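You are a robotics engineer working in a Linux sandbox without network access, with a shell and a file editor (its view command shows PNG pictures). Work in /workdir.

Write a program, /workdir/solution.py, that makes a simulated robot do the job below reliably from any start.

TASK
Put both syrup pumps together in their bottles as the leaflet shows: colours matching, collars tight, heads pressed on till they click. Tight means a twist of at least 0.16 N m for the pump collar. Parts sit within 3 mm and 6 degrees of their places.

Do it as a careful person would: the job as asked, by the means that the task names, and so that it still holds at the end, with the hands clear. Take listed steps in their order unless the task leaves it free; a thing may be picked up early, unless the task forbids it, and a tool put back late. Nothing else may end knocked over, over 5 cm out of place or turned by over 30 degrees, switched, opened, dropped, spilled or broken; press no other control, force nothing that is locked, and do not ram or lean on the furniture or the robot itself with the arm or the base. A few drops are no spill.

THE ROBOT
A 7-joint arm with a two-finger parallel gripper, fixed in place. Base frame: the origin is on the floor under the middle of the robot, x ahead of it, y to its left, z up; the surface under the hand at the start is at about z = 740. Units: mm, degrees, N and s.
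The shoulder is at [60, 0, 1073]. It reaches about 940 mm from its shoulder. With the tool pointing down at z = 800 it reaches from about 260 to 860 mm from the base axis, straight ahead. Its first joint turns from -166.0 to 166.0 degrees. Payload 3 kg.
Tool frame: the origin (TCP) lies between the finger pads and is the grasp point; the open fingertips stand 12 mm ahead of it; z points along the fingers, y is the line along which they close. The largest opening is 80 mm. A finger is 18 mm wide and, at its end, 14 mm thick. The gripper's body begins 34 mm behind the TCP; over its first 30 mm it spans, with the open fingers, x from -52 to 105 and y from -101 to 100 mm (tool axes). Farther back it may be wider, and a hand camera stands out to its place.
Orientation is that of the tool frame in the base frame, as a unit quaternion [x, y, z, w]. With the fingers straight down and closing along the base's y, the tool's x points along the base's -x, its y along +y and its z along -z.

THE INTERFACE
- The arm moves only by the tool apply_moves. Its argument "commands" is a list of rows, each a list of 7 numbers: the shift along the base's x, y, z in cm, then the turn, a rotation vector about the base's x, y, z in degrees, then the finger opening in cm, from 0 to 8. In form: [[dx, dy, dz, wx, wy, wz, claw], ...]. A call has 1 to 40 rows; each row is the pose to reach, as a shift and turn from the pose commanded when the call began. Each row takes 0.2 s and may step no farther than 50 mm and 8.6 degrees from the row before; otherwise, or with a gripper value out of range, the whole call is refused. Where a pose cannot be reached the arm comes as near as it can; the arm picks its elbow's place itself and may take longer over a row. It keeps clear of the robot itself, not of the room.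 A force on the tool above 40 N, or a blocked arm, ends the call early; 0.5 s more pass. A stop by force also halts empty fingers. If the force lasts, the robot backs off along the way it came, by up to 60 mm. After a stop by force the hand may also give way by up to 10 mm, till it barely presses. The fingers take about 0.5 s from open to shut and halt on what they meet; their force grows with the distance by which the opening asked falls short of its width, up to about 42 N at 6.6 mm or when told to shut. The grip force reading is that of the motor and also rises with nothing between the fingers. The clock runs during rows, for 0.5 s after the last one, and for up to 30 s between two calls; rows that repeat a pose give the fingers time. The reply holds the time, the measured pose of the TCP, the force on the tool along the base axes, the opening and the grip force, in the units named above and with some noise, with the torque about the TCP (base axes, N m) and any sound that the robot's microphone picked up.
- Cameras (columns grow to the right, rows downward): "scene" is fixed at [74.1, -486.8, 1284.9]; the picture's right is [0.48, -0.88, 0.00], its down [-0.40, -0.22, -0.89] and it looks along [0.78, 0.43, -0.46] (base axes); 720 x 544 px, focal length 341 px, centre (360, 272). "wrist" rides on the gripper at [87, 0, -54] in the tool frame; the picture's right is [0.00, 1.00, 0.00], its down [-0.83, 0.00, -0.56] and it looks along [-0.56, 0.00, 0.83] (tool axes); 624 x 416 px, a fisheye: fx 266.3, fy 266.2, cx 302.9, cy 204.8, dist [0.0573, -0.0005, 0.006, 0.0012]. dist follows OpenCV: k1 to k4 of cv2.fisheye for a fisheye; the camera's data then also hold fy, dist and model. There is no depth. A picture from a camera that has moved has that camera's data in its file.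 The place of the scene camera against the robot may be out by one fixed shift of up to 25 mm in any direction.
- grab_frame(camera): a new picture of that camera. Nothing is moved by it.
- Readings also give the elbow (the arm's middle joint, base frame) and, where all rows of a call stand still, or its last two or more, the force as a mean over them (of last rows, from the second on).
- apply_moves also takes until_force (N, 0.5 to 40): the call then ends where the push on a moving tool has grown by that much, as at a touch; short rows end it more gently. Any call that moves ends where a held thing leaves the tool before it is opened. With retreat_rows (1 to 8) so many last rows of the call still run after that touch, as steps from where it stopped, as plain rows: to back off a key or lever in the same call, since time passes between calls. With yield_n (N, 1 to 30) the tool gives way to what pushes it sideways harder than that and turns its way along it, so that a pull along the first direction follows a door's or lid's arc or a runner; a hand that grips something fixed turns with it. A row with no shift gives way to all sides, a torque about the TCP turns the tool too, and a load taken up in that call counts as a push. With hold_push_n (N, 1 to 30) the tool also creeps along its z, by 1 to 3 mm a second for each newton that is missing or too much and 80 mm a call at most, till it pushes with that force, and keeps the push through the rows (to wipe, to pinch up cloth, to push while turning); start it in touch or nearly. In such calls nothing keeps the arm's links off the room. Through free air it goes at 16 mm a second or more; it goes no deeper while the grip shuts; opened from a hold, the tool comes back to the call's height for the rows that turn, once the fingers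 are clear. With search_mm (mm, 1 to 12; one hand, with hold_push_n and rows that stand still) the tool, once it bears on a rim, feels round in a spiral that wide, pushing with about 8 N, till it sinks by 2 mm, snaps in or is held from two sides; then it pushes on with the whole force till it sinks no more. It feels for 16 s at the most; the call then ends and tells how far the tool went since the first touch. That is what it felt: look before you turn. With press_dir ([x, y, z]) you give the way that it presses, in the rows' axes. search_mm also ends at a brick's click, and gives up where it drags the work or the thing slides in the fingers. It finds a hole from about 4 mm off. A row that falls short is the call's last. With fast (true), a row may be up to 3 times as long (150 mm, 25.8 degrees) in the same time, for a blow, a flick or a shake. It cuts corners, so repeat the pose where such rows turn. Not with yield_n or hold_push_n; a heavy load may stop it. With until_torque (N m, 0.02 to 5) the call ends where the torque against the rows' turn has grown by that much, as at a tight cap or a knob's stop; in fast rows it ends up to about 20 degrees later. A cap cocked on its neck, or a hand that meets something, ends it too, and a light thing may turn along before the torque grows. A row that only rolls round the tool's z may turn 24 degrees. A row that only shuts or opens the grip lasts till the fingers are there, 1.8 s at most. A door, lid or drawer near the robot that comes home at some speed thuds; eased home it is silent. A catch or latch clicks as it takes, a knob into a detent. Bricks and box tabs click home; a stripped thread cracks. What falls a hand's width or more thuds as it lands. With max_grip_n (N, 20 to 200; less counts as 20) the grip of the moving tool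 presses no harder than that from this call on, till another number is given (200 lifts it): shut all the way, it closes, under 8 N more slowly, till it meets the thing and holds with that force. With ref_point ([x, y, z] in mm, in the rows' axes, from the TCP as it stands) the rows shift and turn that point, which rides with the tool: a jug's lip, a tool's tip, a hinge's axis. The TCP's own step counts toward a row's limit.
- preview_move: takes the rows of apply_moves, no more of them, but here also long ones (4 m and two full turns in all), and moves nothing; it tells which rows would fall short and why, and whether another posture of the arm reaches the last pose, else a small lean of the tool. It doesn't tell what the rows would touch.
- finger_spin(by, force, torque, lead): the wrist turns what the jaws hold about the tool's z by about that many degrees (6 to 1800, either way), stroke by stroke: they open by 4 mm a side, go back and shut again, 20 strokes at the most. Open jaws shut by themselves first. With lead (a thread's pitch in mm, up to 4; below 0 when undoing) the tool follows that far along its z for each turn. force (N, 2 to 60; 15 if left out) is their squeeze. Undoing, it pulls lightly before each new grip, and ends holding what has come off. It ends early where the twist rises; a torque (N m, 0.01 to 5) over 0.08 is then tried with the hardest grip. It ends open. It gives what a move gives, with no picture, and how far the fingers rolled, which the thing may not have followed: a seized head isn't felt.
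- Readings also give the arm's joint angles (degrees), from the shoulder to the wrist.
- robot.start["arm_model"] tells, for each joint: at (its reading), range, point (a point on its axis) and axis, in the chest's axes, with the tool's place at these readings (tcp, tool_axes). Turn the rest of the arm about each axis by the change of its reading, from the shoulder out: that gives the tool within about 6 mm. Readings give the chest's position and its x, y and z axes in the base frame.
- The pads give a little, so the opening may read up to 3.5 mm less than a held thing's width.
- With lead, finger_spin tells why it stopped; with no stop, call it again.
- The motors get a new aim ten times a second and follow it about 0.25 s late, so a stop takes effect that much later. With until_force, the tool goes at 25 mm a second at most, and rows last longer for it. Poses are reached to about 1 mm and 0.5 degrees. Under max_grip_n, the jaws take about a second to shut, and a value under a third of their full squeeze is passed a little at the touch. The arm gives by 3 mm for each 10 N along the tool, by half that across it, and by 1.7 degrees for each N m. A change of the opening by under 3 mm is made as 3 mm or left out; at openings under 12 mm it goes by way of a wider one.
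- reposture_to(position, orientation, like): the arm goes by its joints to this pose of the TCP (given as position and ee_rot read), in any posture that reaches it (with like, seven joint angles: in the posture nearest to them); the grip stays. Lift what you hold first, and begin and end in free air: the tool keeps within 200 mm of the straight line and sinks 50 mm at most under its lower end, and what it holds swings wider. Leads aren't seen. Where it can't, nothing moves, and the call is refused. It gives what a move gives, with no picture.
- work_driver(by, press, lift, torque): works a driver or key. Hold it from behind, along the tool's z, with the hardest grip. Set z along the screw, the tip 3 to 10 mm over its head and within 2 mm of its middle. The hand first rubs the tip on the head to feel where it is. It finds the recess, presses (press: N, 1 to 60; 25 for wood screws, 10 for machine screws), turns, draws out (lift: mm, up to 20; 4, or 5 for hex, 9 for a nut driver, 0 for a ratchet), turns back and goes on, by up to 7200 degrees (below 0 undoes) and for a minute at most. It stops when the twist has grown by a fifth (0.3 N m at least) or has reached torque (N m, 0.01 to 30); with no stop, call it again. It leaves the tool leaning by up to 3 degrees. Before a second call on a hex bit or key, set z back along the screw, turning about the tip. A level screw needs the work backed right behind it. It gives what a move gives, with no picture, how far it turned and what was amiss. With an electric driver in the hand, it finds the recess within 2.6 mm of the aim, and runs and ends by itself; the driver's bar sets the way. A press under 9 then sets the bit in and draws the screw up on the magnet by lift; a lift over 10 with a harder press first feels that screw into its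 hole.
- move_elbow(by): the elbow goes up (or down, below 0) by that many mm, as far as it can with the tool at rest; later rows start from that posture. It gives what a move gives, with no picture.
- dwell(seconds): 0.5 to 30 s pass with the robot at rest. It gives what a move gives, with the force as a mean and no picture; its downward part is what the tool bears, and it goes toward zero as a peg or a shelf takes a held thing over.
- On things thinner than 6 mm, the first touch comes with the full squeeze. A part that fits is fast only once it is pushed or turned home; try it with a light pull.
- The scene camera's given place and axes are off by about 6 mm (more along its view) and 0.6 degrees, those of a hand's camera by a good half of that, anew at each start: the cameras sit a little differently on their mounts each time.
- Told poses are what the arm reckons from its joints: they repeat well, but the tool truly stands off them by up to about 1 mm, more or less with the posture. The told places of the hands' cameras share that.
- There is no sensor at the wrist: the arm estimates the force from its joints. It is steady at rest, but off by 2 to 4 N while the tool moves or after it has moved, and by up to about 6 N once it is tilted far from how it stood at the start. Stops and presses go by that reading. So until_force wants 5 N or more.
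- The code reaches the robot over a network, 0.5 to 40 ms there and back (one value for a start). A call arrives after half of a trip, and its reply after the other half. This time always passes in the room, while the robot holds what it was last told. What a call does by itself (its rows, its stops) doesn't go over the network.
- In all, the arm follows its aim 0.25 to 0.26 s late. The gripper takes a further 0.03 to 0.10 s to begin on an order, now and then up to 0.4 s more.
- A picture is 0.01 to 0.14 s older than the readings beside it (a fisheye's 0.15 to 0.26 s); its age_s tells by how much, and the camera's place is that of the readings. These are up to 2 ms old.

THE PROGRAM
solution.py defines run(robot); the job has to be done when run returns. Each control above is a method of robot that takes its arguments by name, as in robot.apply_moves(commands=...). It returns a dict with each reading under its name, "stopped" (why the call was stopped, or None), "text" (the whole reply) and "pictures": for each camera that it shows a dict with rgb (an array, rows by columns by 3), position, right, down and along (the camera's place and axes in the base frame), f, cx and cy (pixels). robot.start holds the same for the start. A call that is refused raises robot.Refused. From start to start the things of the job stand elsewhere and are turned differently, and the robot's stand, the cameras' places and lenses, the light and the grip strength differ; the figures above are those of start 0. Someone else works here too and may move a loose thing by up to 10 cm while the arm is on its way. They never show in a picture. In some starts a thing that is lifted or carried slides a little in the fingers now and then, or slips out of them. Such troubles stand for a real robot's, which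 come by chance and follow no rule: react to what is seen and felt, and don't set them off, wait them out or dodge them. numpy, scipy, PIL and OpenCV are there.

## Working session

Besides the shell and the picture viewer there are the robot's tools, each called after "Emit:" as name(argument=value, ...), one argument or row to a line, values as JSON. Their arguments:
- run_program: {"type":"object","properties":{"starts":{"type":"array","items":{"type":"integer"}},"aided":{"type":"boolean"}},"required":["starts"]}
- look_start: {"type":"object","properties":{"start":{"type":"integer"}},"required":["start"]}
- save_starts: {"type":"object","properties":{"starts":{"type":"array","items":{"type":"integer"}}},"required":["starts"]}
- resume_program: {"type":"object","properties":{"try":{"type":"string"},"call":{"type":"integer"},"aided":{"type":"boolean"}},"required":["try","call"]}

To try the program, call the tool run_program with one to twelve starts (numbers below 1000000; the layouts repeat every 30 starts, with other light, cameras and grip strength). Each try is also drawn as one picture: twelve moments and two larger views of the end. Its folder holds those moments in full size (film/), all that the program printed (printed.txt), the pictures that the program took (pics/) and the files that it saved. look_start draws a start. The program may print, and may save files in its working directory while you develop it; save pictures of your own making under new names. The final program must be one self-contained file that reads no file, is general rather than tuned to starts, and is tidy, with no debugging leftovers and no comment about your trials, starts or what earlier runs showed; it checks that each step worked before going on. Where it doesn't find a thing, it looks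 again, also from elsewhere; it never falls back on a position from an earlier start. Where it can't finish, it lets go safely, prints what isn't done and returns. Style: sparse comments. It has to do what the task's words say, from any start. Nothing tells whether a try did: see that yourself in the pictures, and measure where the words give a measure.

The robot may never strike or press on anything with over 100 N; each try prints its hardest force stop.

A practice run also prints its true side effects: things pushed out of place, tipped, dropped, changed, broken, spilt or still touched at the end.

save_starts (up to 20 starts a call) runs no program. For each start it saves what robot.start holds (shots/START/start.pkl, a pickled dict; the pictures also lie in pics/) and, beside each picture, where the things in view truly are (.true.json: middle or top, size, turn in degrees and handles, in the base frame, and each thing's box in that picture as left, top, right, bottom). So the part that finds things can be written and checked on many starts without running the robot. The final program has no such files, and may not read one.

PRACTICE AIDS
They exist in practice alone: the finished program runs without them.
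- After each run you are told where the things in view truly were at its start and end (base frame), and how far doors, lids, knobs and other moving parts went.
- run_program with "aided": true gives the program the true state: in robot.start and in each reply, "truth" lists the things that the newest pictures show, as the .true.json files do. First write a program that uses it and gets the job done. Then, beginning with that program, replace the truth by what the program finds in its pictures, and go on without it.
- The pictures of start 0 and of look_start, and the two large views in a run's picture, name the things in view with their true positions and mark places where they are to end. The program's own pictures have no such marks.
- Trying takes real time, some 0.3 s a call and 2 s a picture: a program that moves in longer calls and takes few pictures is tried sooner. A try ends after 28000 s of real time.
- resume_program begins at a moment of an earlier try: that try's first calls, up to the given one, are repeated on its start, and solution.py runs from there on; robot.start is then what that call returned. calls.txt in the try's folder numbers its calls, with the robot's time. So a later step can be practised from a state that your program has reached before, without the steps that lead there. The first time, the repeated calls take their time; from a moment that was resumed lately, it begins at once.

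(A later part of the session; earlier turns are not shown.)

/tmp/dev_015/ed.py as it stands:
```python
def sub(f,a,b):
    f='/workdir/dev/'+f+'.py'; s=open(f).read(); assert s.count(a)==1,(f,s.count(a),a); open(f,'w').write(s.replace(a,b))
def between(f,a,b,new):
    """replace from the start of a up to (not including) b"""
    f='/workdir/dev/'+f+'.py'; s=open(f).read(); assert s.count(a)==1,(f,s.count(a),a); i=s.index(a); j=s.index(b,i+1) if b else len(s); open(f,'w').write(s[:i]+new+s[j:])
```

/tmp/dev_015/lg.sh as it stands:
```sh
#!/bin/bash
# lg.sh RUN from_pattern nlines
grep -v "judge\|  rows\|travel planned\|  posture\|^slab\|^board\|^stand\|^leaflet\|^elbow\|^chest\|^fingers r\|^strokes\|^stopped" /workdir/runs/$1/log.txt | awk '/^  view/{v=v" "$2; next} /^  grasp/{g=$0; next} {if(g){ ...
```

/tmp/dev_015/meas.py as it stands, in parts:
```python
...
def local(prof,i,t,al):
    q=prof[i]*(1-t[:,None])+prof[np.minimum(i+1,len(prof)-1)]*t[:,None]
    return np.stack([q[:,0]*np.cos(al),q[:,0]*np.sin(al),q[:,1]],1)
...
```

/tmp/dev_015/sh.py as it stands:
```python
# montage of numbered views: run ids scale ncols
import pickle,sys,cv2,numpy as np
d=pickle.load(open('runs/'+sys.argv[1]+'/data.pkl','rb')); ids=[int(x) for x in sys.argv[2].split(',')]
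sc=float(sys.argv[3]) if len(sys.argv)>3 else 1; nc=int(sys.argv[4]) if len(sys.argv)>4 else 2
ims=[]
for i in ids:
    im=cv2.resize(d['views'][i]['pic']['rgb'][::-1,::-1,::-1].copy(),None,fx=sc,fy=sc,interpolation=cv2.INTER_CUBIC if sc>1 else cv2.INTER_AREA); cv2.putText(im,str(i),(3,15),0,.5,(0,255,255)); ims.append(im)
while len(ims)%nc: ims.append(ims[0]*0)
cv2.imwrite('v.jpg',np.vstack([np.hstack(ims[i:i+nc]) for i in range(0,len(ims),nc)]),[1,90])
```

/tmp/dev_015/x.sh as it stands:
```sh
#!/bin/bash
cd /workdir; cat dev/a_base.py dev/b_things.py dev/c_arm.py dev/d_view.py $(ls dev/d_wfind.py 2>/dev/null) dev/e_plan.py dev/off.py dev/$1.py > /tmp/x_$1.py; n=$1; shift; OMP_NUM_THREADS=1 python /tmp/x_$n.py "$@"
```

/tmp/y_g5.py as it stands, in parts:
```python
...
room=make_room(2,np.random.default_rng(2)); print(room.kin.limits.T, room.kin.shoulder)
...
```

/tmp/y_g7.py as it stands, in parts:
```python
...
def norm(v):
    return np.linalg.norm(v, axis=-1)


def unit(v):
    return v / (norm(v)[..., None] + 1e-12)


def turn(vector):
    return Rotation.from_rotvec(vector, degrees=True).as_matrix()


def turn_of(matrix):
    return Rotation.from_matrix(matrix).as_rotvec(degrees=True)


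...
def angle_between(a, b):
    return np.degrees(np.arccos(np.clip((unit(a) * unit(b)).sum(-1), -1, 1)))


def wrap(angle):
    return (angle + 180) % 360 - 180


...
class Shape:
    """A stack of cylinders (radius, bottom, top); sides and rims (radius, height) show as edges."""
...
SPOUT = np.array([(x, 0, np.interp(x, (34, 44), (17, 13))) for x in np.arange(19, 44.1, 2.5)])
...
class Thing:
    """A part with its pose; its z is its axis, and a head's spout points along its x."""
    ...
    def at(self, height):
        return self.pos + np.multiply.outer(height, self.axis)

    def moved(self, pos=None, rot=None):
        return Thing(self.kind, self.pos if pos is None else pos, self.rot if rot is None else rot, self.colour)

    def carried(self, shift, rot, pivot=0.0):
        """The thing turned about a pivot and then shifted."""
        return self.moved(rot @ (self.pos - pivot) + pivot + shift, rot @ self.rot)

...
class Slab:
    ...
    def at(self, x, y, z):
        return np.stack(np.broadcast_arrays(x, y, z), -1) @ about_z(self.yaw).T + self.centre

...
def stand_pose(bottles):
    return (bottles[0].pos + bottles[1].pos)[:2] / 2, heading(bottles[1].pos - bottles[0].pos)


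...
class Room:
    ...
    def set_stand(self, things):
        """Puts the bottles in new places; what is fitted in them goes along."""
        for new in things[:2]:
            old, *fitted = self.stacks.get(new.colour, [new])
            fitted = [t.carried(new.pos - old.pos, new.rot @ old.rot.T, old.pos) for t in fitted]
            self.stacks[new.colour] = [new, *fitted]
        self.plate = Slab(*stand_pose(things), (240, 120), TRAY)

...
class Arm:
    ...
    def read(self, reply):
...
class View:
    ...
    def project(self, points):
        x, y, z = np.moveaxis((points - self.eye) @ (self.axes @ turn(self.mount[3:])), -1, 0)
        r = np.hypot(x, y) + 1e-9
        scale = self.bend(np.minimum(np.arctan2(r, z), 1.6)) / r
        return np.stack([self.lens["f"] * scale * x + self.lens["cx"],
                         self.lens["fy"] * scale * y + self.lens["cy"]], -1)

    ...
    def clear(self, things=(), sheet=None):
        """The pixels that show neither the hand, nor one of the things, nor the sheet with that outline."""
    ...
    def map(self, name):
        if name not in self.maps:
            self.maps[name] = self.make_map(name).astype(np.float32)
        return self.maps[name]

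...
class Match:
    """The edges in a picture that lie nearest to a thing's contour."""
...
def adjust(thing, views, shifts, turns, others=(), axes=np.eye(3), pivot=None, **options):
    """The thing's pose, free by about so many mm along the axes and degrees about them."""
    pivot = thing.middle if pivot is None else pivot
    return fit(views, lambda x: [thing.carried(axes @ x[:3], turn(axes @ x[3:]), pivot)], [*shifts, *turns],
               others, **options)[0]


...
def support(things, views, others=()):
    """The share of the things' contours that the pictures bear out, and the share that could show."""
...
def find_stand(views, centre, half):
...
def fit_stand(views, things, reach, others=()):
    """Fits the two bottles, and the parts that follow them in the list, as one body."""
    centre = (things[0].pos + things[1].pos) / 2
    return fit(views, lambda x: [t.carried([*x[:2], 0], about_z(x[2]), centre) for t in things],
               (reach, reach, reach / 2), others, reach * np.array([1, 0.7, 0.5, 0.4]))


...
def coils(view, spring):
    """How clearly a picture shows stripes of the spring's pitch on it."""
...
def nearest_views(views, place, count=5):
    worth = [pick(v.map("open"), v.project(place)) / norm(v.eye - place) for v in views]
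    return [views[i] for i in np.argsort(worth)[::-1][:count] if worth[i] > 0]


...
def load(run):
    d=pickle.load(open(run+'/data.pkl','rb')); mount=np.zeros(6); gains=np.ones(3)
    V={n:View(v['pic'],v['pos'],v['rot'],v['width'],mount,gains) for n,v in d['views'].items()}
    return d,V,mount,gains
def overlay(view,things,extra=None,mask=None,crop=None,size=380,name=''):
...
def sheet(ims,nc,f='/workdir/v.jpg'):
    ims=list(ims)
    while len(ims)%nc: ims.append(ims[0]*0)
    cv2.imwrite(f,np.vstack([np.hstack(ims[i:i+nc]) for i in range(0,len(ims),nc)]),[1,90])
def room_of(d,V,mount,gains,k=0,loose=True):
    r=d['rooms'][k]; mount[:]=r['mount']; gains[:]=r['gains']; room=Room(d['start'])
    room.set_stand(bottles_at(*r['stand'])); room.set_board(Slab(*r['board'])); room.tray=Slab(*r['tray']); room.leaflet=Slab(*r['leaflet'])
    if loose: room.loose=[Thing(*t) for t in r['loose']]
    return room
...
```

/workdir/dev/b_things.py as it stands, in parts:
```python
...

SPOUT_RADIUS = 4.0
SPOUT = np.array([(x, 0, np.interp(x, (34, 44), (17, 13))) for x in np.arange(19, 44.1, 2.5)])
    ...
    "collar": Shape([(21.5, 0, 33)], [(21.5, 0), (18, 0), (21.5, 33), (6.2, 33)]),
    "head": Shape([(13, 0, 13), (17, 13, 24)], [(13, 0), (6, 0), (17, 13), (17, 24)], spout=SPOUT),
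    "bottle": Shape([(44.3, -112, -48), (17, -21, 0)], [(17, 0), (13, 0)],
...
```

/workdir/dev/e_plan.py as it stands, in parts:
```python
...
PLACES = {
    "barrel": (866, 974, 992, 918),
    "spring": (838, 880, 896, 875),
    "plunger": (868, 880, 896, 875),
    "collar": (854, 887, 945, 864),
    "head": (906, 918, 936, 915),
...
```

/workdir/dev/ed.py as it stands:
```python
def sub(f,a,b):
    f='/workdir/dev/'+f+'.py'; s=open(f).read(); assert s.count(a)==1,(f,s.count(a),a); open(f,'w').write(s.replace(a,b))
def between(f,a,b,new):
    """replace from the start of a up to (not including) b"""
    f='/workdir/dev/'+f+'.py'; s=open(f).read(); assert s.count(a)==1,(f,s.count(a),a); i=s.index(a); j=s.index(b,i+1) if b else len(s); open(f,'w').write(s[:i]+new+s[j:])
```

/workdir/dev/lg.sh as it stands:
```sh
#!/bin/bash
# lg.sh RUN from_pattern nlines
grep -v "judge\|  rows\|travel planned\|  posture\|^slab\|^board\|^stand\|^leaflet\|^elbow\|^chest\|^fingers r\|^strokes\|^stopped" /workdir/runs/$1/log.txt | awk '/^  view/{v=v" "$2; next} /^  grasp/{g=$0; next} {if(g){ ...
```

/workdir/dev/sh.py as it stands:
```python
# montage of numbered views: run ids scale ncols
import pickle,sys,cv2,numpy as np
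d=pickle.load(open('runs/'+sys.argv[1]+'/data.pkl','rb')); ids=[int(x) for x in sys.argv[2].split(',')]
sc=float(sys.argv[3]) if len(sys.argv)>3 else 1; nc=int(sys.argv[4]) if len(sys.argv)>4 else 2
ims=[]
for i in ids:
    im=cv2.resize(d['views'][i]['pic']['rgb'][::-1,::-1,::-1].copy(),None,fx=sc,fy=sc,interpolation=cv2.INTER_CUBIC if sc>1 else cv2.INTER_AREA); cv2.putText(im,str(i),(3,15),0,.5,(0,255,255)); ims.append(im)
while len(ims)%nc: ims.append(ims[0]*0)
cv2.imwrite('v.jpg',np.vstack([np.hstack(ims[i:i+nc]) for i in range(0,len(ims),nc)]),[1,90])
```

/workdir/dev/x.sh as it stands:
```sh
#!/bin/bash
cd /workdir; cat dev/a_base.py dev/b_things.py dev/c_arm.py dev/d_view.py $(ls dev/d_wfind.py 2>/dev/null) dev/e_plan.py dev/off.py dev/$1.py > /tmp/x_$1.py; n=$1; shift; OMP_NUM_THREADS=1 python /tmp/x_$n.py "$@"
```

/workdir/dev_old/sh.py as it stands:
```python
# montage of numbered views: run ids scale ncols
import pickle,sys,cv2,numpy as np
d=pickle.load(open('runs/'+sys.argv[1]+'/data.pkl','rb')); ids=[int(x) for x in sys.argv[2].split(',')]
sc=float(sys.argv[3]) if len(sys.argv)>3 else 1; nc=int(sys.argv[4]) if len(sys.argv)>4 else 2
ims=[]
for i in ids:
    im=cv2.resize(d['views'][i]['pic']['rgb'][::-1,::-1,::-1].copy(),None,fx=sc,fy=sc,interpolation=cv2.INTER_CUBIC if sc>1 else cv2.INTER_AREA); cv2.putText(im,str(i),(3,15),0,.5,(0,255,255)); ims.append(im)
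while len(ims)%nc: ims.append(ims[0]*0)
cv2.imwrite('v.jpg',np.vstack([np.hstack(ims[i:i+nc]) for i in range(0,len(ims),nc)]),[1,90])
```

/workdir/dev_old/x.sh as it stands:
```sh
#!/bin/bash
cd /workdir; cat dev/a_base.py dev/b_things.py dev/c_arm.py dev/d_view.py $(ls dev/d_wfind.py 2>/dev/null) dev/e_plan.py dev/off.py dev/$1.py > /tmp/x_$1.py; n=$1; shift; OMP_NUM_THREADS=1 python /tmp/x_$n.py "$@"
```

```bash
cd /workdir; for s in 3 4 5 12 13 14 15 16 17; do echo "== $s"; dev/lg.sh 018_start$s '## head red' 200 | grep "in hand\|SLID\|SEARCH\|pressed\|lowered\|MEND\|inspect" | sed 's/nominal err/nom/; s/tilt/t/g; s/yaw/y/g' | cut -c1-150; done
```

```text
== 3
 in hand [-0.8 -0.1 0.7] [-0. 0.3 -0.6] 0.63 err [-0.3 -0.8 -1.] t 0 y -7.0 nom [0. 0. -0.3] t 0 y -7.0 <v 70>
 SLID? [-3.4 -0.2 2.3] [-0.5 2.1 -0.4] 0.74 err [-0.6 -3.7 -3.2] t 0 y -7.0
 lowered to 915.1 [0.2 -0.1 -0.3] 32.2
 SEARCH 913.4 [-1.7 -7.1 913.4] None
 pressed 907.0 [-4.7 0.6 33.2] True
 inspect red head [-0.1 2. 28.1] [-1.4 -0.5 -3.8] 0.27 err [-3.9 -7.9 14.5] t 36 y -7.0
== 4
 in hand [-0.6 -0.1 1.] [-0.1 0.2 0.1] 0.69 err [-0.3 0.6 -1.4] t 0 y 166.0 nom [-0.5 0. -0.4] t 0 y 166.0 <v 58>
 SLID? [-0.6 -0.1 1.] [-0.1 0.2 0.1] 0.74 err [-0.3 0.6 -1.4] t 0 y 166.0
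 lowered to 910.3 [2.6 -2.4 1.1] 32.4
 pressed 904.2 [2.7 -1.2 11.4] True
 inspect red head [0.6 -0.5 -0.7] [1.1 -0.6 1.2] 0.79 err [-1. -0.2 -0.4] t 1 y 167.0
 in hand [-0.9 0. 0.3] [0. 0.2 -0.5] 0.66 err [-0.2 0.4 -1.2] t 0 y 166.0 nom [-0.5 -0.5 -0.8] t 0 y 166.0 <v 78>
 SLID? [-1.9 -0. 1.] [0.4 2.4 -0.5] 0.76 err [0.3 1.8 -2.4] t 0 y 166.0
 lowered to 912.2 [2. -2.2 -1.3] 32.4
 pressed 904.0 [0.3 -0.8 12.2] True
 inspect green head [-0.6 -0.4 -0.7] [2.1 -0.7 0.5] 0.77 err [-0. -0.5 -0.2] t 1 y 166.0
== 5
 in hand [-1.3 0.2 0.5] [0.3 -0.2 0.2] 0.66 err [-0.4 0.6 -0.4] t 0 y 155.0 nom [-0.7 -0.6 0.1] t 0 y 155.0 <v 75>
 SLID? [-4. 0.3 2.2] [0.2 2. 0.2] 0.76 err [0.9 3.5 -2.6] t 0 y 155.0
 lowered to 915.7 [0.1 -0.8 2.2] 32.0
 SEARCH 909.7 [2.7 4. 909.7] stopped in row 5: it sank and bears again, or is held from two sides; the commanded pose is now the measured one
 pressed 903.2 [-6.3 -1.8 16.] True
 inspect red head [-0. -0. -0.8] [1.2 -1.7 0.5] 0.76 err [-0.6 0.7 -0.4] t 2 y 155.0
 in hand [-1. 0.2 0.5] [0.2 0.1 0.5] 0.64 err [0.1 0.6 -0.9] t 0 y 155.0 nom [-0.1 -0.5 -0.4] t 0 y 155.0 <v 80>
 SLID? [-1.4 0.2 0.8] [0.4 2.5 -0.1] 0.78 err [0.6 1.3 -1.9] t 0 y 155.0
 lowered to 910.7 [-1. -0.9 2.7] 32.0
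 pressed 904.6 [-3.1 -0.8 12.8] True
 inspect green head [0.7 0.5 -0.7] [1.3 -1.8 1.4] 0.81 err [-0.7 0.2 -0.3] t 2 y 155.0
== 12
 in hand [-1. 0.2 0.5] [0.1 0.3 -0.3] 0.74 err [-0.6 1.4 -0.6] t 0 y 24.0 nom [0. 0.5 -0.1] t 0 y 24.0 <v 83>
 SLID? [-4.2 0.2 2.5] [1.2 1.2 -0.8] 0.80 err [-2. 4.4 -2.3] t 0 y 24.0
 lowered to 915.6 [0.5 -0.3 1.9] 32.0
 SEARCH 915.3 [-4. -0.7 915.3] None
 in hand [-0.1 0. -0.2] [-0.1 -0.7 0.9] 0.80 err [-1.6 4.3 -1.7] t 3 y 25.0 nom [-1.8 4.2 -1.7] t 3 y 25.0 <v 84>
 SLID? [-0.1 0. -0.2] [-0.1 -0.7 0.9] 0.85 err [-1.6 4.3 -1.7] t 3 y 25.0
 lowered to 915.7 [0.7 -1.3 0.7] 32.0
 SEARCH 909.5 [-1.2 4.2 909.5] stopped in row 5: it sank and bears again, or is held from two sides; the commanded pose is now the measured one
 pressed 903.4 [-0.6 -1.7 13.8] True
 inspect red head [0.3 0.5 -0.3] [-0.7 -0.3 0.7] 0.80 err [0.2 1.1 0.9] t 2 y 24.0
 in hand [-0.7 0.1 0.3] [0.1 0.7 -0.4] 0.76 err [-0.3 1.4 -0.1] t 0 y 24.0 nom [0.2 0.7 -0.] t 0 y 24.0 <v 89>
 lowered to 911.2 [1.2 -0.5 1.5] 32.4
 pressed 904.8 [-0.5 -1.4 12.] True
 inspect green head [0.2 -0.1 -0.5] [-1.6 -0.3 0.7] 0.79 err [-0.1 1.2 -0.1] t 1 y 25.0
== 13
 in hand [-0.2 -0.2 1.] [-0.1 0.5 -0.7] 0.82 err [-0.6 1.1 -0.6] t 0 y 21.0 nom [-0.4 0.8 0.3] t 0 y 21.0 <v 72>
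 lowered to 910.3 [0.4 -1.8 0.5] 32.2
 pressed 905.0 [-0.9 -2.4 9.2] True
 inspect red head [-0.1 -0.7 -0.6] [0.1 -0.8 1.4] 0.78 err [0.6 -0. -0.6] t 1 y 22.0
 in hand [-1.2 -0. 0.4] [-0.1 0.1 0.6] 0.70 err [0.4 -0.7 -1.1] t 0 y 21.0 nom [-0.2 0.3 -0.7] t 0 y 21.0 <v 77>
 SLID? [-2.7 0. 1.2] [0.4 1.5 -0.1] 0.75 err [0.8 -2.5 -2.3] t 0 y 21.0
 lowered to 910.3 [-1.4 -1.2 -0.2] 32.2
 pressed 904.1 [-1. -2.2 10.9] True
 inspect green head [-0.2 -0.1 -0.7] [0.5 -0.7 0.6] 0.79 err [0.4 -0.4 0.2] t 1 y 22.0
== 14
 in hand [-0.5 0.2 0.] [0.2 0.5 -0.7] 0.47 err [-0.3 -0.5 0.9] t 5 y 148.0 nom [-0.7 -0.9 1.1] t 5 y 148.0 <v 80>
 SLID? [-1.4 1.2 1.4] [2.1 5.5 -1.7] 0.71 err [0.3 1.3 -1.8] t 5 y 148.0
 lowered to 912.4 [0.4 0.1 0.6] 32.2
 pressed 904.9 [0. -0.5 12.3] True
 inspect red head [-0.6 0.4 -1.1] [1.1 -1.5 2.2] 0.80 err [-0.7 0.1 -0.7] t 1 y 150.0
 in hand [-1. 0. 0.3] [0. 0.1 0.6] 0.68 err [-0.4 0.3 -0.9] t 0 y 148.0 nom [-0.7 -0.6 -0.5] t 0 y 148.0 <v 85>
 SLID? [-1.9 0.1 1.] [0.4 2.5 0.5] 0.79 err [0.3 1.4 -2.3] t 0 y 148.0
 lowered to 910.3 [-0.2 -1.6 0.7] 32.2
 pressed 904.2 [-1.4 -1.9 11.7] True
 inspect green head [-0.6 0.3 -1.2] [1.2 -1.2 0.2] 0.78 err [-0.6 -0.1 -0.8] t 1 y 147.0
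== 15
 in hand [-0.9 -0.1 0.5] [-0.1 -1.2 0.1] 0.70 err [0.4 -1.3 -1.2] t 0 y 4.0 nom [0.4 -2. -0.4] t 0 y 4.0 <v 85>
 SLID? [-3.7 -0.1 2.1] [-0.2 0.9 0.2] 0.77 err [0.2 1.9 -2.2] t 0 y 4.0
 lowered to 911.2 [-0.1 0.1 -0.4] 32.4
 pressed 903.2 [-0.7 0.3 12.6] True
 inspect red head [0. -0.3 -1.] [-0.6 0.5 0.4] 0.74 err [-0.3 -0.7 -0.9] t 2 y 4.0
 in hand [-1.3 -0.1 0.4] [-0. -0. -1.] 0.62 err [0.1 -0.9 -0.4] t 0 y 5.0 nom [0.3 0.4 -0.] t 0 y 5.0 <v 90>
 SLID? [-2.6 -0.1 1.3] [0.4 3.6 -1.8] 0.71 err [-0.1 -3. -2.3] t 0 y 5.0
 lowered to 912.6 [0.4 0.3 -0.8] 32.4
 pressed 904.5 [0.5 0.5 11.5] True
 inspect green head [-0.1 0. -1.] [-1. -1. 2.] 0.77 err [-0.7 -1.8 -0.8] t 1 y 6.0
== 16
 in hand [-0.9 0.1 0.6] [0.1 -0.2 -0.2] 0.67 err [0.7 0.6 -1.] t 0 y 146.0 nom [0.3 -0.2 -0.4] t 0 y 146.0 <v 63>
 SLID? [-2.8 0.3 1.9] [0.4 2.2 0.7] 0.75 err [1.7 2.7 -2.9] t 0 y 146.0
 lowered to 909.9 [-0.3 0.2 0.9] 32.3
 pressed 903.2 [-0.5 0.6 12.1] True
 inspect red head [0.6 -0.1 -1.3] [1.1 -0.9 0.2] 0.79 err [-0.2 0.6 -0.9] t 1 y 145.0
 in hand [-0.9 0.2 0.6] [0.1 0. 0.5] 0.66 err [-0.6 0.3 -0.8] t 0 y 146.0 nom [-0.9 -0.6 -0.2] t 0 y 146.0 <v 68>
 SLID? [-1. 0.3 0.7] [0.1 2.5 0.] 0.78 err [-0.3 0.8 -1.6] t 0 y 146.0
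 lowered to 912.3 [0.1 0.8 1.1] 32.3
 pressed 904.6 [-0.4 0.6 13.5] True
 inspect green head [0.7 0.5 -0.7] [0. 0.7 2.5] 0.79 err [-0.8 0. -0.8] t 1 y 146.0
== 17
 in hand [-0.7 0.2 0.6] [0.2 0.5 0.2] 0.71 err [0.1 -0.2 -1.7] t 0 y 114.0 nom [-0.6 -0.7 -1.] t 0 y 114.0 <v 74>
 SLID? [-0.7 0.2 0.6] [0.2 0.5 0.2] 0.76 err [0.1 -0.2 -1.7] t 0 y 114.0
 lowered to 910.5 [0.8 1.7 1.3] 32.5
 pressed 904.6 [-0.6 2.4 10.3] True
 inspect red head [-0. -0.3 -1.3] [0.3 -2. 0.5] 0.72 err [-0.1 -0.3 -0.8] t 2 y 114.0
 in hand [-0.5 0.2 0.6] [0.3 0.9 0.4] 0.72 err [0.2 -0.4 -0.9] t 0 y 113.0 nom [-0.3 -0.9 -0.] t 0 y 113.0 <v 84>
 SLID? [-1.8 0.3 1.6] [0.1 2.8 0.2] 0.78 err [1.6 0.3 -2.5] t 0 y 113.0
 lowered to 909.7 [1.5 0.8 1.4] 32.5
 pressed 903.8 [-0.1 3.1 14.3] True
 inspect green head [0.9 -0.7 -0.7] [-0. -3.2 -0.1] 0.81 err [-0.4 -0.3 0.] t 2 y 113.0
```

```bash
cd /workdir; cat > dev/t6.py <<'E'
ims=[]
for s,i in ((3,70),(5,75),(12,83),(16,63),(15,90),(13,72)):
    d,V,mount,gains=load('runs/018_start%d'%s); room=room_of(d,V,mount,gains)
    k,p,r,c=d['views'][i]['held']; h=Thing(k,p,r,c)
    ims.append(overlay(V[i],[h],crop=(h.middle,34),size=440,name='%d %d'%(s,i)))
sheet(ims,3)
E
dev/x.sh t6
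```

```text
(no output)
```

View /workdir/v.jpg

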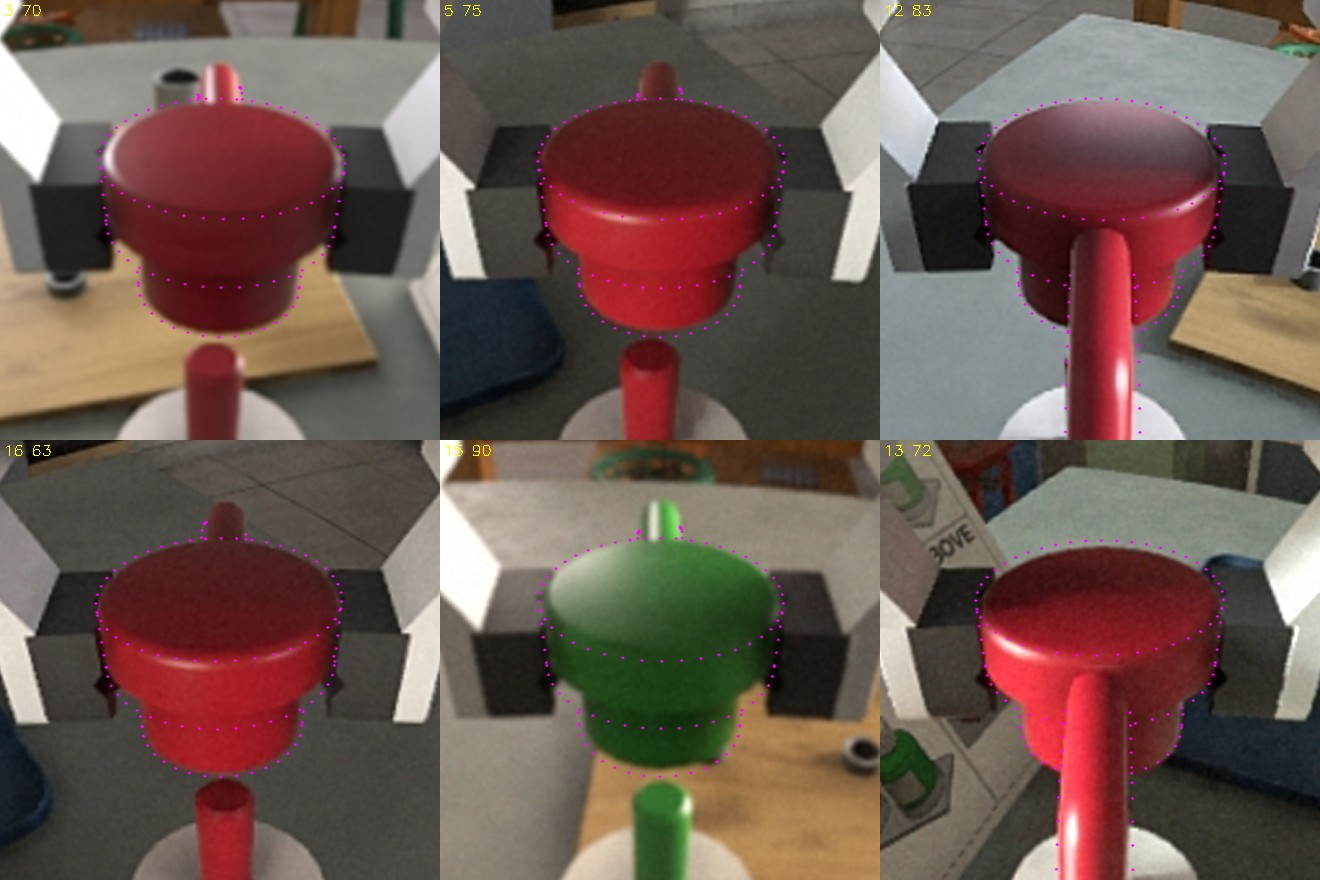

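```bash
cd /workdir; cat > dev/t8.py <<'E'
import glob
from scipy.optimize import minimize
def log(*a): pass
S=[]
for f in sorted(glob.glob('runs/018_*')+glob.glob('runs/016_*')):
    d,V,mount,gains=load(f); room=room_of(d,V,mount,gains)
    for i,v in d['views'].items():
        if 'held' in v and v['held'][0]==sys.argv[1]:
            h=Thing(*v['held']); T=[t for t in v['truth'] if h.kind in t['name'] and (h.colour or '') in t['name']]
            if not T: continue
            c=h.middle+(15*h.rot[:,0] if h.kind=='head' else 0); t=min(T,key=lambda t:norm(c-t['centre']))
            if norm(c-t['centre'])<1.6 and t['tilt']<2: S.append((f[5:],i,V[i],h)); V[i].map('lab'); V[i].map('open')
pickle.dump(S,open('/tmp/held_%s.pkl'%sys.argv[1],'wb')); print(len(S))
E
dev/x.sh t8 head; cat > dev/t9.py <<'E'
from scipy.optimize import minimize
S=pickle.load(open('/tmp/held_head.pkl','rb'))
def shape(x):
    rs,rc,hb,rt,ht,r0,h0,rl=x[:8]
    return Shape([(rs,h0+1,hb),(rc,hb,ht-1)],[(r0,h0),(6,0),(rl,hb),(rt,ht)],fill=[(r0,h0,h0+1),(rt,ht-1,ht)],spout=SPOUT)
def res(x):
    sh=shape(x); out={}
    for f,i,v,h in S:
        h=h.moved(); h.shape=sh; m=Match(v,h,[],2.5)
        sc=norm(h.middle-v.eye)/266/1.0
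        r=np.hypot(*m.local[:,:2].T); z=m.local[:,2]; near=m.local[:,:2]@((v.eye-h.pos)@h.rot)[:2]>0
        for name,k in dict(bottom=abs(z-x[6])<.01,stem=(abs(r-x[0])<.01)&(z>x[6]+.5),low=abs(z-x[2])<.01,cap=(abs(r-x[1])<.01)&(z>x[2]+.1)&(z<x[4]-.1),topnear=(abs(z-x[4])<.01)&near,topfar=(abs(z-x[4])<.01)&~near,spout=r>19).items():
            k=k&(m.weight>.5)
            if k.sum()>2:
                outward=np.sign(((v.project(m.local@h.rot.T+h.pos)-v.project(h.at(z)))*m.normals).sum(1)) if name!='spout' else 1
                out.setdefault(name,[]).append(np.median((m.offset*outward)[k])*sc)
    print(' '.join('%s %.2f±%.2f'%(k,np.median(v),np.std(v)) for k,v in out.items()))
res([13,17,13,16.99,24,12.99,0,16.99])
res([12.8,16.8,16,16.4,23.6,12.4,.5,16.79])
E
dev/x.sh t9
```

```text
23
bottom -0.70±0.28 stem -0.70±0.14 low -1.60±0.35 topnear -0.90±0.70 topfar -0.53±0.28 spout -0.28±0.33
bottom 0.08±0.30 stem -0.29±0.19 low 0.58±0.36 topnear -0.92±0.68 topfar 0.06±0.29 spout -0.27±0.28
```

```bash
cd /workdir/dev; python - <<'E'
from ed import *
sub('b_things','Shape([(13, 0, 13), (17, 13, 24)], [(13, 0), (6, 0), (17, 13), (17, 24)], spout=SPOUT)','Shape([(12.6, 0, 15.2), (16.6, 15.2, 24)], [(12.1, 0), (6, 0), (16.6, 15.2), (15.9, 24)], spout=SPOUT)')
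sub('b_things','SPOUT_RADIUS = 4.0','SPOUT_RADIUS = 3.8')
E
cd ..; cat > dev/t9.py <<'E'
kind=sys.argv[1]
S=pickle.load(open('/tmp/held_%s.pkl'%kind,'rb')); R=[]
for f,i,view,part in S:
    part=part.moved()
    spring, spin = part.kind == "spring", 0.3 + 4 * (part.kind == "head")
    across = unit(np.cross(view.rot[:, 1], part.axis))
    axes = np.column_stack([across, np.cross(part.axis, across), part.axis])
    def measure(guess, slack):
        seen = adjust(guess, [view], (slack, slack / 5, slack), (slack / 2, slack, spin), axes=axes, pivot=view.pos, reaches=(5, 3, 2, 1.5, 1))
        share = support([seen], [view])[0] + (coils(view, seen) / 2 if spring else 0)
        return share - angle_between(seen.axis, part.axis) / 100, seen
    s0,a=measure(part,1.0); share,seen=-1,None
    for x, z, lean in itertools.product((0, -6, 6), (0, 6, 12, -6), (0, -10, 10)):
        guess = part.carried(view.rot @ [x, 0, z], turn(axes @ [0, lean, 0]), view.pos)
        share, seen = max((share, seen), measure(guess, 4.0), key=lambda f: f[0])
    tip=lambda t:(t.at(t.shape.low)-part.at(t.shape.low))@axes
    R.append([s0,*tip(a),share,*tip(seen),(turn_of(seen.rot@part.rot.T)@axes)[1]])
    if len(sys.argv)>2: print(f,i,'%.2f'%s0,tip(a),'%.2f'%share,tip(seen),turn_of(seen.rot@part.rot.T)@axes)
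np.set_printoptions(precision=2); R=np.array(R); print(kind,len(R)); print(' mean',R.mean(0)); print(' sd',R.std(0)); print(' min',R.min(0)); print(' max',R.max(0))
E
(for k in collar plunger; do dev/x.sh t8 $k; dev/x.sh t9 $k; done > /tmp/a.txt 2>&1 &) ; sleep 3; dev/x.sh t9 head v; sleep 100; cat /tmp/a.txt
```

```text
016_start10 57 0.69 [ 0.1  0.1 -0. ] 0.71 [-1.8  0.2  1.1] [ 0.3  1.2 -0.3]
016_start10 62 0.72 [-0.4 -0.   0.2] 0.72 [-1.9 -0.1  1.1] [ 0.2  1.1 -1.1]
016_start2 119 0.69 [ 0.3 -0.   0.3] 0.71 [-2.1 -0.   1.5] [0.3 1.2 0.8]
016_start2 124 0.74 [ 0.4 -0.   0.3] 0.74 [-0.7 -0.1  0.9] [-0.1  0.8  0.5]
016_start6 85 0.75 [-0.5  0.  -0.1] 0.75 [-1.5  0.3  0.6] [ 0.7  0.9 -1. ]
016_start6 90 0.77 [-0.2  0.1 -0. ] 0.78 [ 0.8  0.4 -0.8] [ 0.9  1.1 -1.4]
016_start7 60 0.82 [ 0.2 -0.   0.5] 0.86 [-0.7  0.   0.9] [-0.4  0.1  0.4]
016_start8 60 0.77 [ 0.2  0.  -0.5] 0.77 [-0.3  0.1 -0.3] [ 0.3  0.  -0.2]
018_start12 83 0.78 [ 0.2  0.1 -0.1] 0.77 [ 0.4  0.3 -0.1] [ 1.2  0.1 -0.8]
018_start12 89 0.76 [0.2 0.1 0.1] 0.76 [-1.1  0.2  0.6] [ 0.3  0.2 -0.6]
018_start13 72 0.80 [-0.5 -0.1 -0.6] 0.82 [-2.  -0.3  0.3] [-0.4 -0.4 -0.6]
018_start13 77 0.76 [ 0.2 -0.   0.2] 0.78 [-0.2 -0.1  0.4] [ 0.7 -0.1  0.6]
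018_start14 85 0.77 [-0.   0.1  0.4] 0.75 [0.2 0.1 0.4] [ 0.1 -1.3  0.2]
018_start15 90 0.60 [0.5 0.  0.1] 0.65 [-0.2  0.2  0.5] [ 1.   1.1 -0.1]
018_start16 63 0.76 [-0.1  0.1  0. ] 0.74 [-1.5  0.1  0.9] [0.7 1.1 0.5]
018_start16 68 0.76 [-0.4  0.1  0.2] 0.76 [-0.5  0.2  0.2] [0.4 1.2 0.6]
018_start17 74 0.77 [-0.2  0.1  0. ] 0.76 [-1.8  0.1  1. ] [-0.4  0.8  0. ]
018_start17 84 0.75 [-0.4  0.2  0.1] 0.75 [ 0.6  0.4 -0.5] [ 0.6  0.3 -0.1]
018_start3 70 0.67 [ 0.1 -0.  -0.3] 0.71 [-2.1  0.   1. ] [-0.6  1.3 -0.8]
018_start4 58 0.73 [-0.1 -0.1 -0.5] 0.71 [-0.9 -0.1  0. ] [-0.3 -1.2  0.2]
018_start4 78 0.78 [-0.1  0.   0.3] 0.77 [-1.4  0.1  1.1] [ 0.3  1.2 -0.5]
018_start5 75 0.72 [-0.2  0.1  0.4] 0.78 [ 0.8  0.3 -0.1] [ 0.2 -0.7  0.1]
018_start5 80 0.75 [-0.3  0.1  0.4] 0.76 [-1.4  0.2  1. ] [0.4 1.2 0.4]
head 23
 mean [ 0.74 -0.04  0.04  0.07  0.75 -0.85  0.11  0.51  0.49]
 sd [0.05 0.29 0.08 0.3  0.04 0.95 0.17 0.59 0.79]
 min [ 0.6  -0.54 -0.15 -0.57  0.65 -2.15 -0.26 -0.82 -1.27]
 max [0.82 0.49 0.2  0.5  0.86 0.84 0.43 1.53 1.3 ]
27
collar 27
 mean [ 0.83  0.02 -0.05  0.19  0.84  0.22 -0.05  0.18 -0.07]
 sd [0.07 0.28 0.21 0.29 0.07 0.49 0.36 0.51 0.88]
 min [ 0.61 -0.39 -0.36 -0.23  0.61 -0.76 -0.56 -0.51 -3.75]
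 max [0.94 0.92 0.38 1.14 0.95 1.57 1.   1.63 0.52]
26
plunger 26
 mean [ 0.87  1.05  0.02 -0.15  0.88  1.62  0.04 -0.81  0.92]
 sd [0.02 0.47 0.31 0.38 0.02 1.46 0.37 1.31 2.35]
 min [ 0.83  0.1  -0.56 -0.76  0.83 -1.28 -0.61 -3.71 -2.  ]
 max [0.92 2.   0.58 0.82 0.93 3.98 0.72 2.17 6.13]
```

```bash
cd /workdir; grep -h "SEARCH" runs/*/log.txt | cut -c1-140; cat > dev/t6.py <<'E'
def log(*a): pass
for s,i0,truth in ((11,55,(743,19,27)),(11,65,(743,19,27))):
    d,V,mount,gains=load('runs/018_start%d'%s); room=room_of(d,V,mount,gains)
    print('known',stand_pose(room.bottles))
    vs=[V[i] for i in range(i0,i0+3)]; b=find_stand(vs,room.kin.shoulder*[1,1,0]+[450,0,0],750); print('found',stand_pose(b),support(b,vs), support(room.bottles,vs))
    vs=[V[i] for i in range(i0,i0+6)]; b=fit_stand(vs,b,4); print('4',stand_pose(b),support(b,vs), support(room.bottles,vs))
    near=[V[i] for i in range(i0+6,i0+10)]; both=near+nearest_views(vs,b[0].pos,3)
    b=fit_stand(near,fit_stand(both,b,7),3); print('near',stand_pose(b),support(b,near),support(room.bottles,near))
E
dev/x.sh t6; python dev/sh.py 018_start11 55,56,57,58,59,60,61,62,63 0.7 3
```

```text
  SEARCH 896.2 [  1.    1.4 896.3] None
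  SEARCH 860.4 [ -0.8  -0.6 860.4] stopped in row 5: it sank and bears again, or is held from two sides; the commanded pose is now the measu
  SEARCH 915.3 [ -4.   -0.7 915.3] None
  SEARCH 909.5 [ -1.2   4.2 909.5] stopped in row 5: it sank and bears again, or is held from two sides; the commanded pose is now the measu
  SEARCH 913.4 [ -1.7  -7.1 913.4] None
  SEARCH 909.7 [  2.7   4.  909.7] stopped in row 5: it sank and bears again, or is held from two sides; the commanded pose is now the measu
known (array([743.6,  18.3]), np.float64(27.03029756111103))
found (array([720.5,  22.8]), np.float64(30.038294889661376)) (np.float32(0.2584392), np.float64(0.7853773584887137)) (np.float32(0.34582287), np.float64(0.785365853656621))
4 (array([720.4,  22.7]), np.float64(29.772814906111787)) (np.float32(0.18405643), np.float64(0.9052523171978318)) (np.float32(0.3102806), np.float64(0.9047619047609473))
near (array([724.2,  25.8]), np.float64(27.729580325685966)) (np.float32(0.20284219), np.float64(0.9643337819643578)) (np.float32(0.4894431), np.float64(0.9614864864858368))
known (array([743.6,  18.3]), np.float64(27.03029756111103))
found (array([720.8,  23.4]), np.float64(30.3371145393271)) (np.float32(0.26590884), np.float64(0.7712264150925207)) (np.float32(0.3466432), np.float64(0.7834549878326437))
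4 (array([720.1,  23.1]), np.float64(29.698081754090463)) (np.float32(0.17177066), np.float64(0.9021627188456208)) (np.float32(0.3422255), np.float64(0.9040084388176118))
near (array([725.4,  25.7]), np.float64(28.331883482961317)) (np.float32(0.18278132), np.float64(0.9603227975783724)) (np.float32(0.47411633), np.float64(0.9616419919239827))
```

View /workdir/v.jpg

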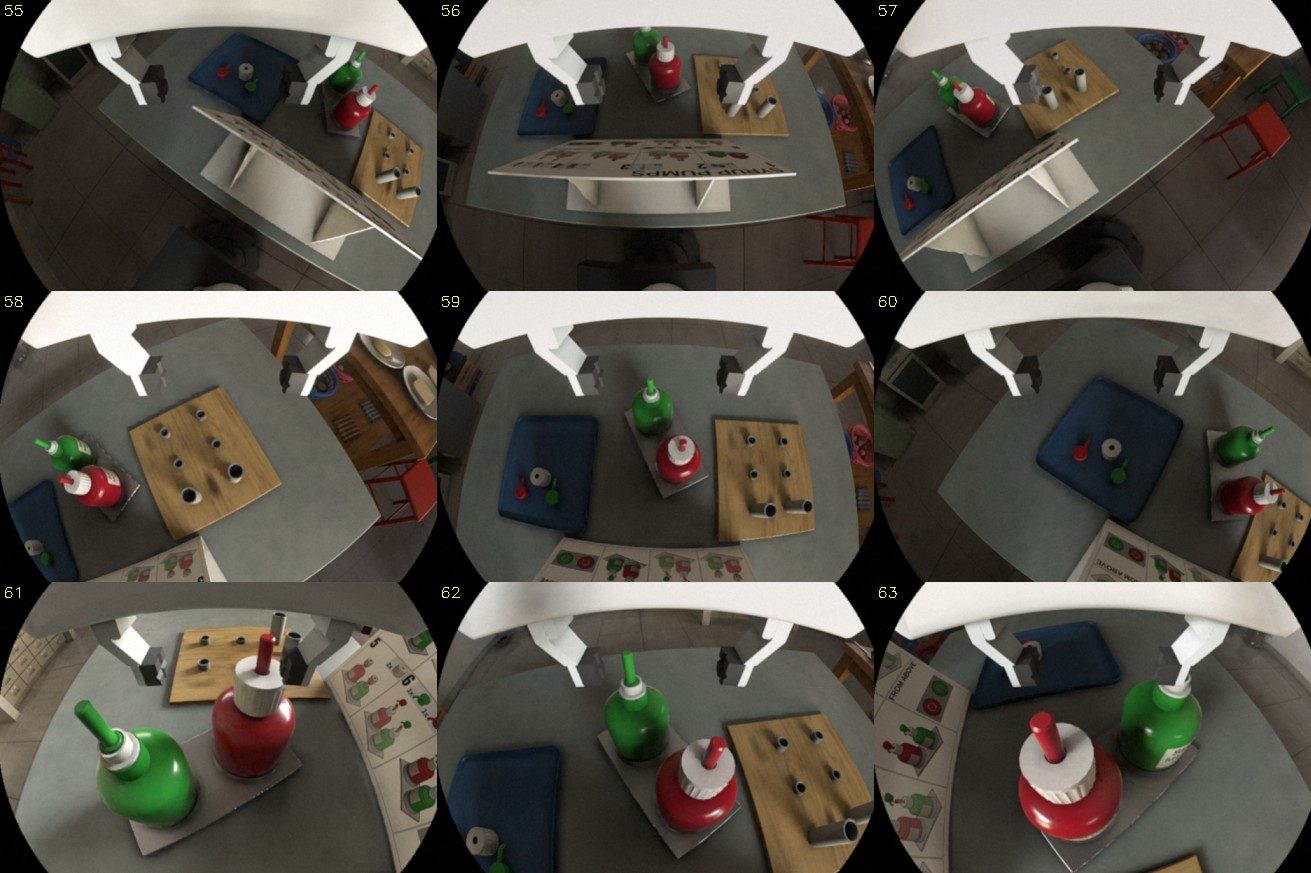

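```bash
cd /workdir; cat > dev/t6.py <<'E'
import glob,re
def log(*a): pass
for f in sorted(glob.glob('runs/018_*')):
    d,V,mount,gains=load(f); room=room_of(d,V,mount,gains); c0,y0=stand_pose(room.bottles)
    L=open(f+'/log.txt').read().split('\n'); starts=[]; last=None
    for l in L:
        m=re.match(r'  view (\d+)',l)
        if m: last=int(m[1])
        if l.startswith('stand '): starts.append(last-2)
    for i0 in starts[:3]:
        m=mount.copy()
        if i0==0: mount[:]=0
        vs=[V[i] for i in range(i0,i0+3)]; b=find_stand(vs,room.kin.shoulder*[1,1,0]+[450,0,0],750)
        o='%s %d'%(f[14:],i0)
        if b:
            e=lambda b:' %s %.0f'%((stand_pose(b)[0]-c0).round(),wrap(stand_pose(b)[1]-y0))
            o+=e(b); vs=[V[i] for i in range(i0,i0+6)]
            for sub in (vs,vs[3:]):
                b2=find_stand(sub,np.append(stand_pose(b)[0],0),200); o+=' |'+(e(b2)+' %.2f'%support(b2,sub)[0] if b2 else 'none')
        mount[:]=m; print(o,flush=True)
        for v in V.values(): v.maps.clear()
E
dev/x.sh t6
```

```text
11 0 [-7.  0.] 0 | [-5. -0.] 0 0.34 | [-4. -1.] 0 0.36
11 55 [-23.   4.] 3 | [-1. -0.] 1 0.28 | [-1. -1.] 1 0.27
11 65 [-23.   5.] 3 | [-20.   6.] 3 0.18 | [-2. -0.] 1 0.22
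12 0 [ 6. -3.] -1 | [ 2. -1.] -1 0.44 | [ 2. -1.] -1 0.48
13 0 [-3. -1.] 1 | [-4. -3.] 2 0.33 | [-9. -1.] -0 0.26
13 47 [ 1. -0.] 1 | [-2.  1.] -1 0.33 | [-3.  0.] -1 0.27
14 0 [-2. -2.] -0 | [ 1. -2.] -0 0.46 | [ 1. -2.] -0 0.42
14 50 [-3. -1.] -0 | [-0. -1.] -0 0.41 | [ 0. -1.] -0 0.32
15 0 [-8. -1.] -0 | [-4. -1.] 1 0.34 | [-3. -1.] 1 0.37
16 0 [-2.  3.] 1 | [-2.  3.] 0 0.48 | [-2.  3.] 0 0.44
17 0 [ 0. -3.] -1 | [ 0. -3.] -0 0.30 | [ 1. -3.] 0 0.28
18 0 [1. 2.] 1 | [-1.  4.] 1 0.42 | [-2.  4.] 1 0.34
3 0 [-3. -7.] 0 | [-0. -5.] 1 0.33 | [ 2. -3.] -0 0.35
3 78 [-35.   2.] 1 | [-1. -1.] 1 0.22 | [-1. -2.] 2 0.21
3 88 [-37.   3.] 0 | [-1. -1.] 1 0.23 | [-1. -1.] 1 0.20
4 0 [-4. -2.] 0 | [-2. -3.] 0 0.45 | [-1. -4.] 1 0.35
4 63 [-5. -2.] 1 | [-1. -1.] 0 0.28 | [-9. -3.] -4 0.20
5 0 [ 5. -6.] -1 | [ 5. -5.] -1 0.41 | [ 4. -4.] -0 0.37
9 0 [-5. -1.] 0 | [-2. -2.] 0 0.40 | [-1. -2.] 0 0.38
```

```bash
cd /workdir; cat > dev/t6.py <<'E'
def log(*a): pass
for s,i0,nr,ng in ((11,55,4,3),(11,65,4,3),(3,78,4,4),(3,88,4,4),(4,63,5,4),(13,47,3,3),(14,50,3,3)):
    d,V,mount,gains=load('runs/018_start%d'%s); room=room_of(d,V,mount,gains); c0,y0=stand_pose(room.bottles)
    e=lambda b,v:' | %s %.1f %.2f'%((stand_pose(b)[0]-c0),wrap(stand_pose(b)[1]-y0),support(b,v)[0])
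    for c,n in (('red',nr),('green',ng)):
        b=room.stacks[c][0]
        for k in list(PLACES)[:n]: room.stacks[c].append(Thing(k,[*b.pos[:2],PLACES[k][0]],b.rot,c if k in('plunger','head') else None))
    vs=[V[i] for i in range(i0,i0+6)]; b=find_stand(vs[:3],room.kin.shoulder*[1,1,0]+[450,0,0],750)
    b=find_stand(vs[3:],np.append(stand_pose(b)[0],0),200); room.set_stand(b); o='%d %d'%(s,i0)+e(room.stand,vs)
    room.set_stand(fit_stand(vs[3:],fit_stand(vs,room.stand,8),4)); o+=e(room.stand,vs)
    near=[V[i] for i in range(i0+6,i0+10)]; both=near+nearest_views(vs,b[0].pos,3)
    st=fit_stand(near,fit_stand(both,room.stand,7),3); print(o+e(st,near))
E
dev/x.sh t6; dev/lg.sh 018_start18 'MOVE' 14; grep -m3 -A12 "before grasp" runs/018_start18/log.txt | tail -14 | cut -c1-220
```

```text
11 55 | [-1.2 -0.6] 0.7 0.46 | [ 0.1 -0.6] -0.2 0.58 | [ 0.3 -0.2] -0.0 0.80
11 65 | [-1.7 -0.2] 0.6 0.45 | [-0.  -0.2] -0.2 0.61 | [ 0.4 -0.3] -0.1 0.80
3 78 | [-0.8 -1.7] 1.6 0.44 | [-0.4  0.4] -0.0 0.57 | [0.1 0.4] -0.0 0.76
3 88 | [-0.6 -1.4] 1.2 0.42 | [-0.5  0.1] -0.0 0.54 | [0.  0.3] -0.0 0.77
4 63 | [-8.9 -3. ] -3.6 0.14 | [-1.1 -0.6] -0.1 0.68 | [-0.3 -0.3] 0.0 0.86
13 47 | [-3.2  0.1] -0.8 0.34 | [-0.3 -0.2] -0.1 0.57 | [-0.  -0.2] -0.1 0.73
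14 50 | [ 0.2 -1.3] -0.1 0.45 | [ 0.2 -0.4] 0.2 0.54 | [ 0.3 -0.2] 0.4 0.73
 MOVE barrel [-10. 0.4 0.9] [231.1 -535.1 764.3] 23.6 53.4 [418.9 -569.9 766.6]
 before grasp [-0.2 0.4 -0.1] [0. 0.1 0.] 0.86 0.75 err [-0.2 -0.1 0.4] tilt 85 yaw -92.0 <v 19>
 held [-14.5 0. 0.7] [-10. 0. 0.] 38.1
found barrel [453.5 -603.6 760.3] [-6.9 7.2 1.] 1.66 err [-0.5 -0.6 0.3] tilt 85 yaw -126.0 <v 20 21>
 grasp barrel cost 11.1 lean -85.0 h -15.0 open 41.6 [431.5 -580.5 763.3] [-0.1 0.1 -10.] [-6.9 7.2 0.1]
 before grasp [0.1 0.1 -0.1] [0. 0. 0.] 0.89 1.00 err [-0.4 -0.4 0.1] tilt 85 yaw -126.0 <v 22>
TROUBLE the fingers met something beside the barrel
## barrel green 180.6 call 81
found barrel [453.6 -603.7 760.4] [-6.8 7.2 1.] 1.77 err [0.6 -0.7 0.4] tilt 85 yaw -126.0 <v 23 24 25 26>
 grasp barrel cost 11.3 lean -85.0 h -15.0 open 41.6 [431.7 -580.6 763.5] [-0.1 0.1 -10.] [-6.9 7.3 0.1]
 before grasp [0. -0. -0.1] [0. 0. 0.2] 0.90 1.00 err [0.7 -0.8 0.3] tilt 85 yaw -126.0 <v 27>
TROUBLE the fingers met something beside the barrel
## barrel green 212.1 call 97
found barrel [453.3 -603.5 760.1] [-6.8 7.2 1.] 1.78 err [0.3 -0.5 0.1] tilt 85 yaw -126.0 <v 28 29 30 31>
--
  before grasp [ 0.1  0.1 -0.1] [0. 0. 0.] 0.89 1.00 err [-0.4 -0.4  0.1] tilt 85 yaw -126.0
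  rows 2  [ 431.3 -580.8  795.3] off [-0.5 -0.2 -0. ] F [-0.7  1.1  1.5] w 41.9 t 178.4  
  rows 12 {'until_force': 9} [ 431.4 -580.7  777.5] off [-0.2 -0.3 14.2] F [-0.7  2.1  2.7] w 41.6 t 180.6 stopped in row 9: the force on the tool changed by as much as was asked; the commanded pos 
TROUBLE the fingers met something beside the barrel
## barrel green 180.6 call 81
  rows 2  [ 431.4 -580.7  777.6] off [0.  0.  0.1] F [-0.8  1.   2. ] w 49.7 t 181.7  
  rows 4  [ 431.6 -580.3  817.4] off [ 0.   0.6 -0.1] F [-0.4  1.  -0.8] w 49.7 t 183.1  
  rows 4  [ 436.8 -585.9  836.9] off [-0.4  0.9 -0.3] F [-1.3  0.6  0.2] w 49.7 t 184.5  
  travel planned [-57.  43.  -0.  91.  -0.  47.  12.] got [-32.  48. -30.  90.  29.  51.  -4.] gap [110.2]
  posture [-56.  43.  -1.  90.   1.  47.  12.] [-0.2 -0.2  0.3] 186.1 None
  rows 12  [ 454.3 -603.4  909.8] off [ 0.8  0.2 -0.2] F [-1.5  0.5  0.1] w 49.7 t 189.0  
  travel planned [-57.  40.  -0.  83.   0.  56.  95.] got [-43.  42. -18.  83.  14.  57.  88.] gap [174.6]
  view 23 real 603
```

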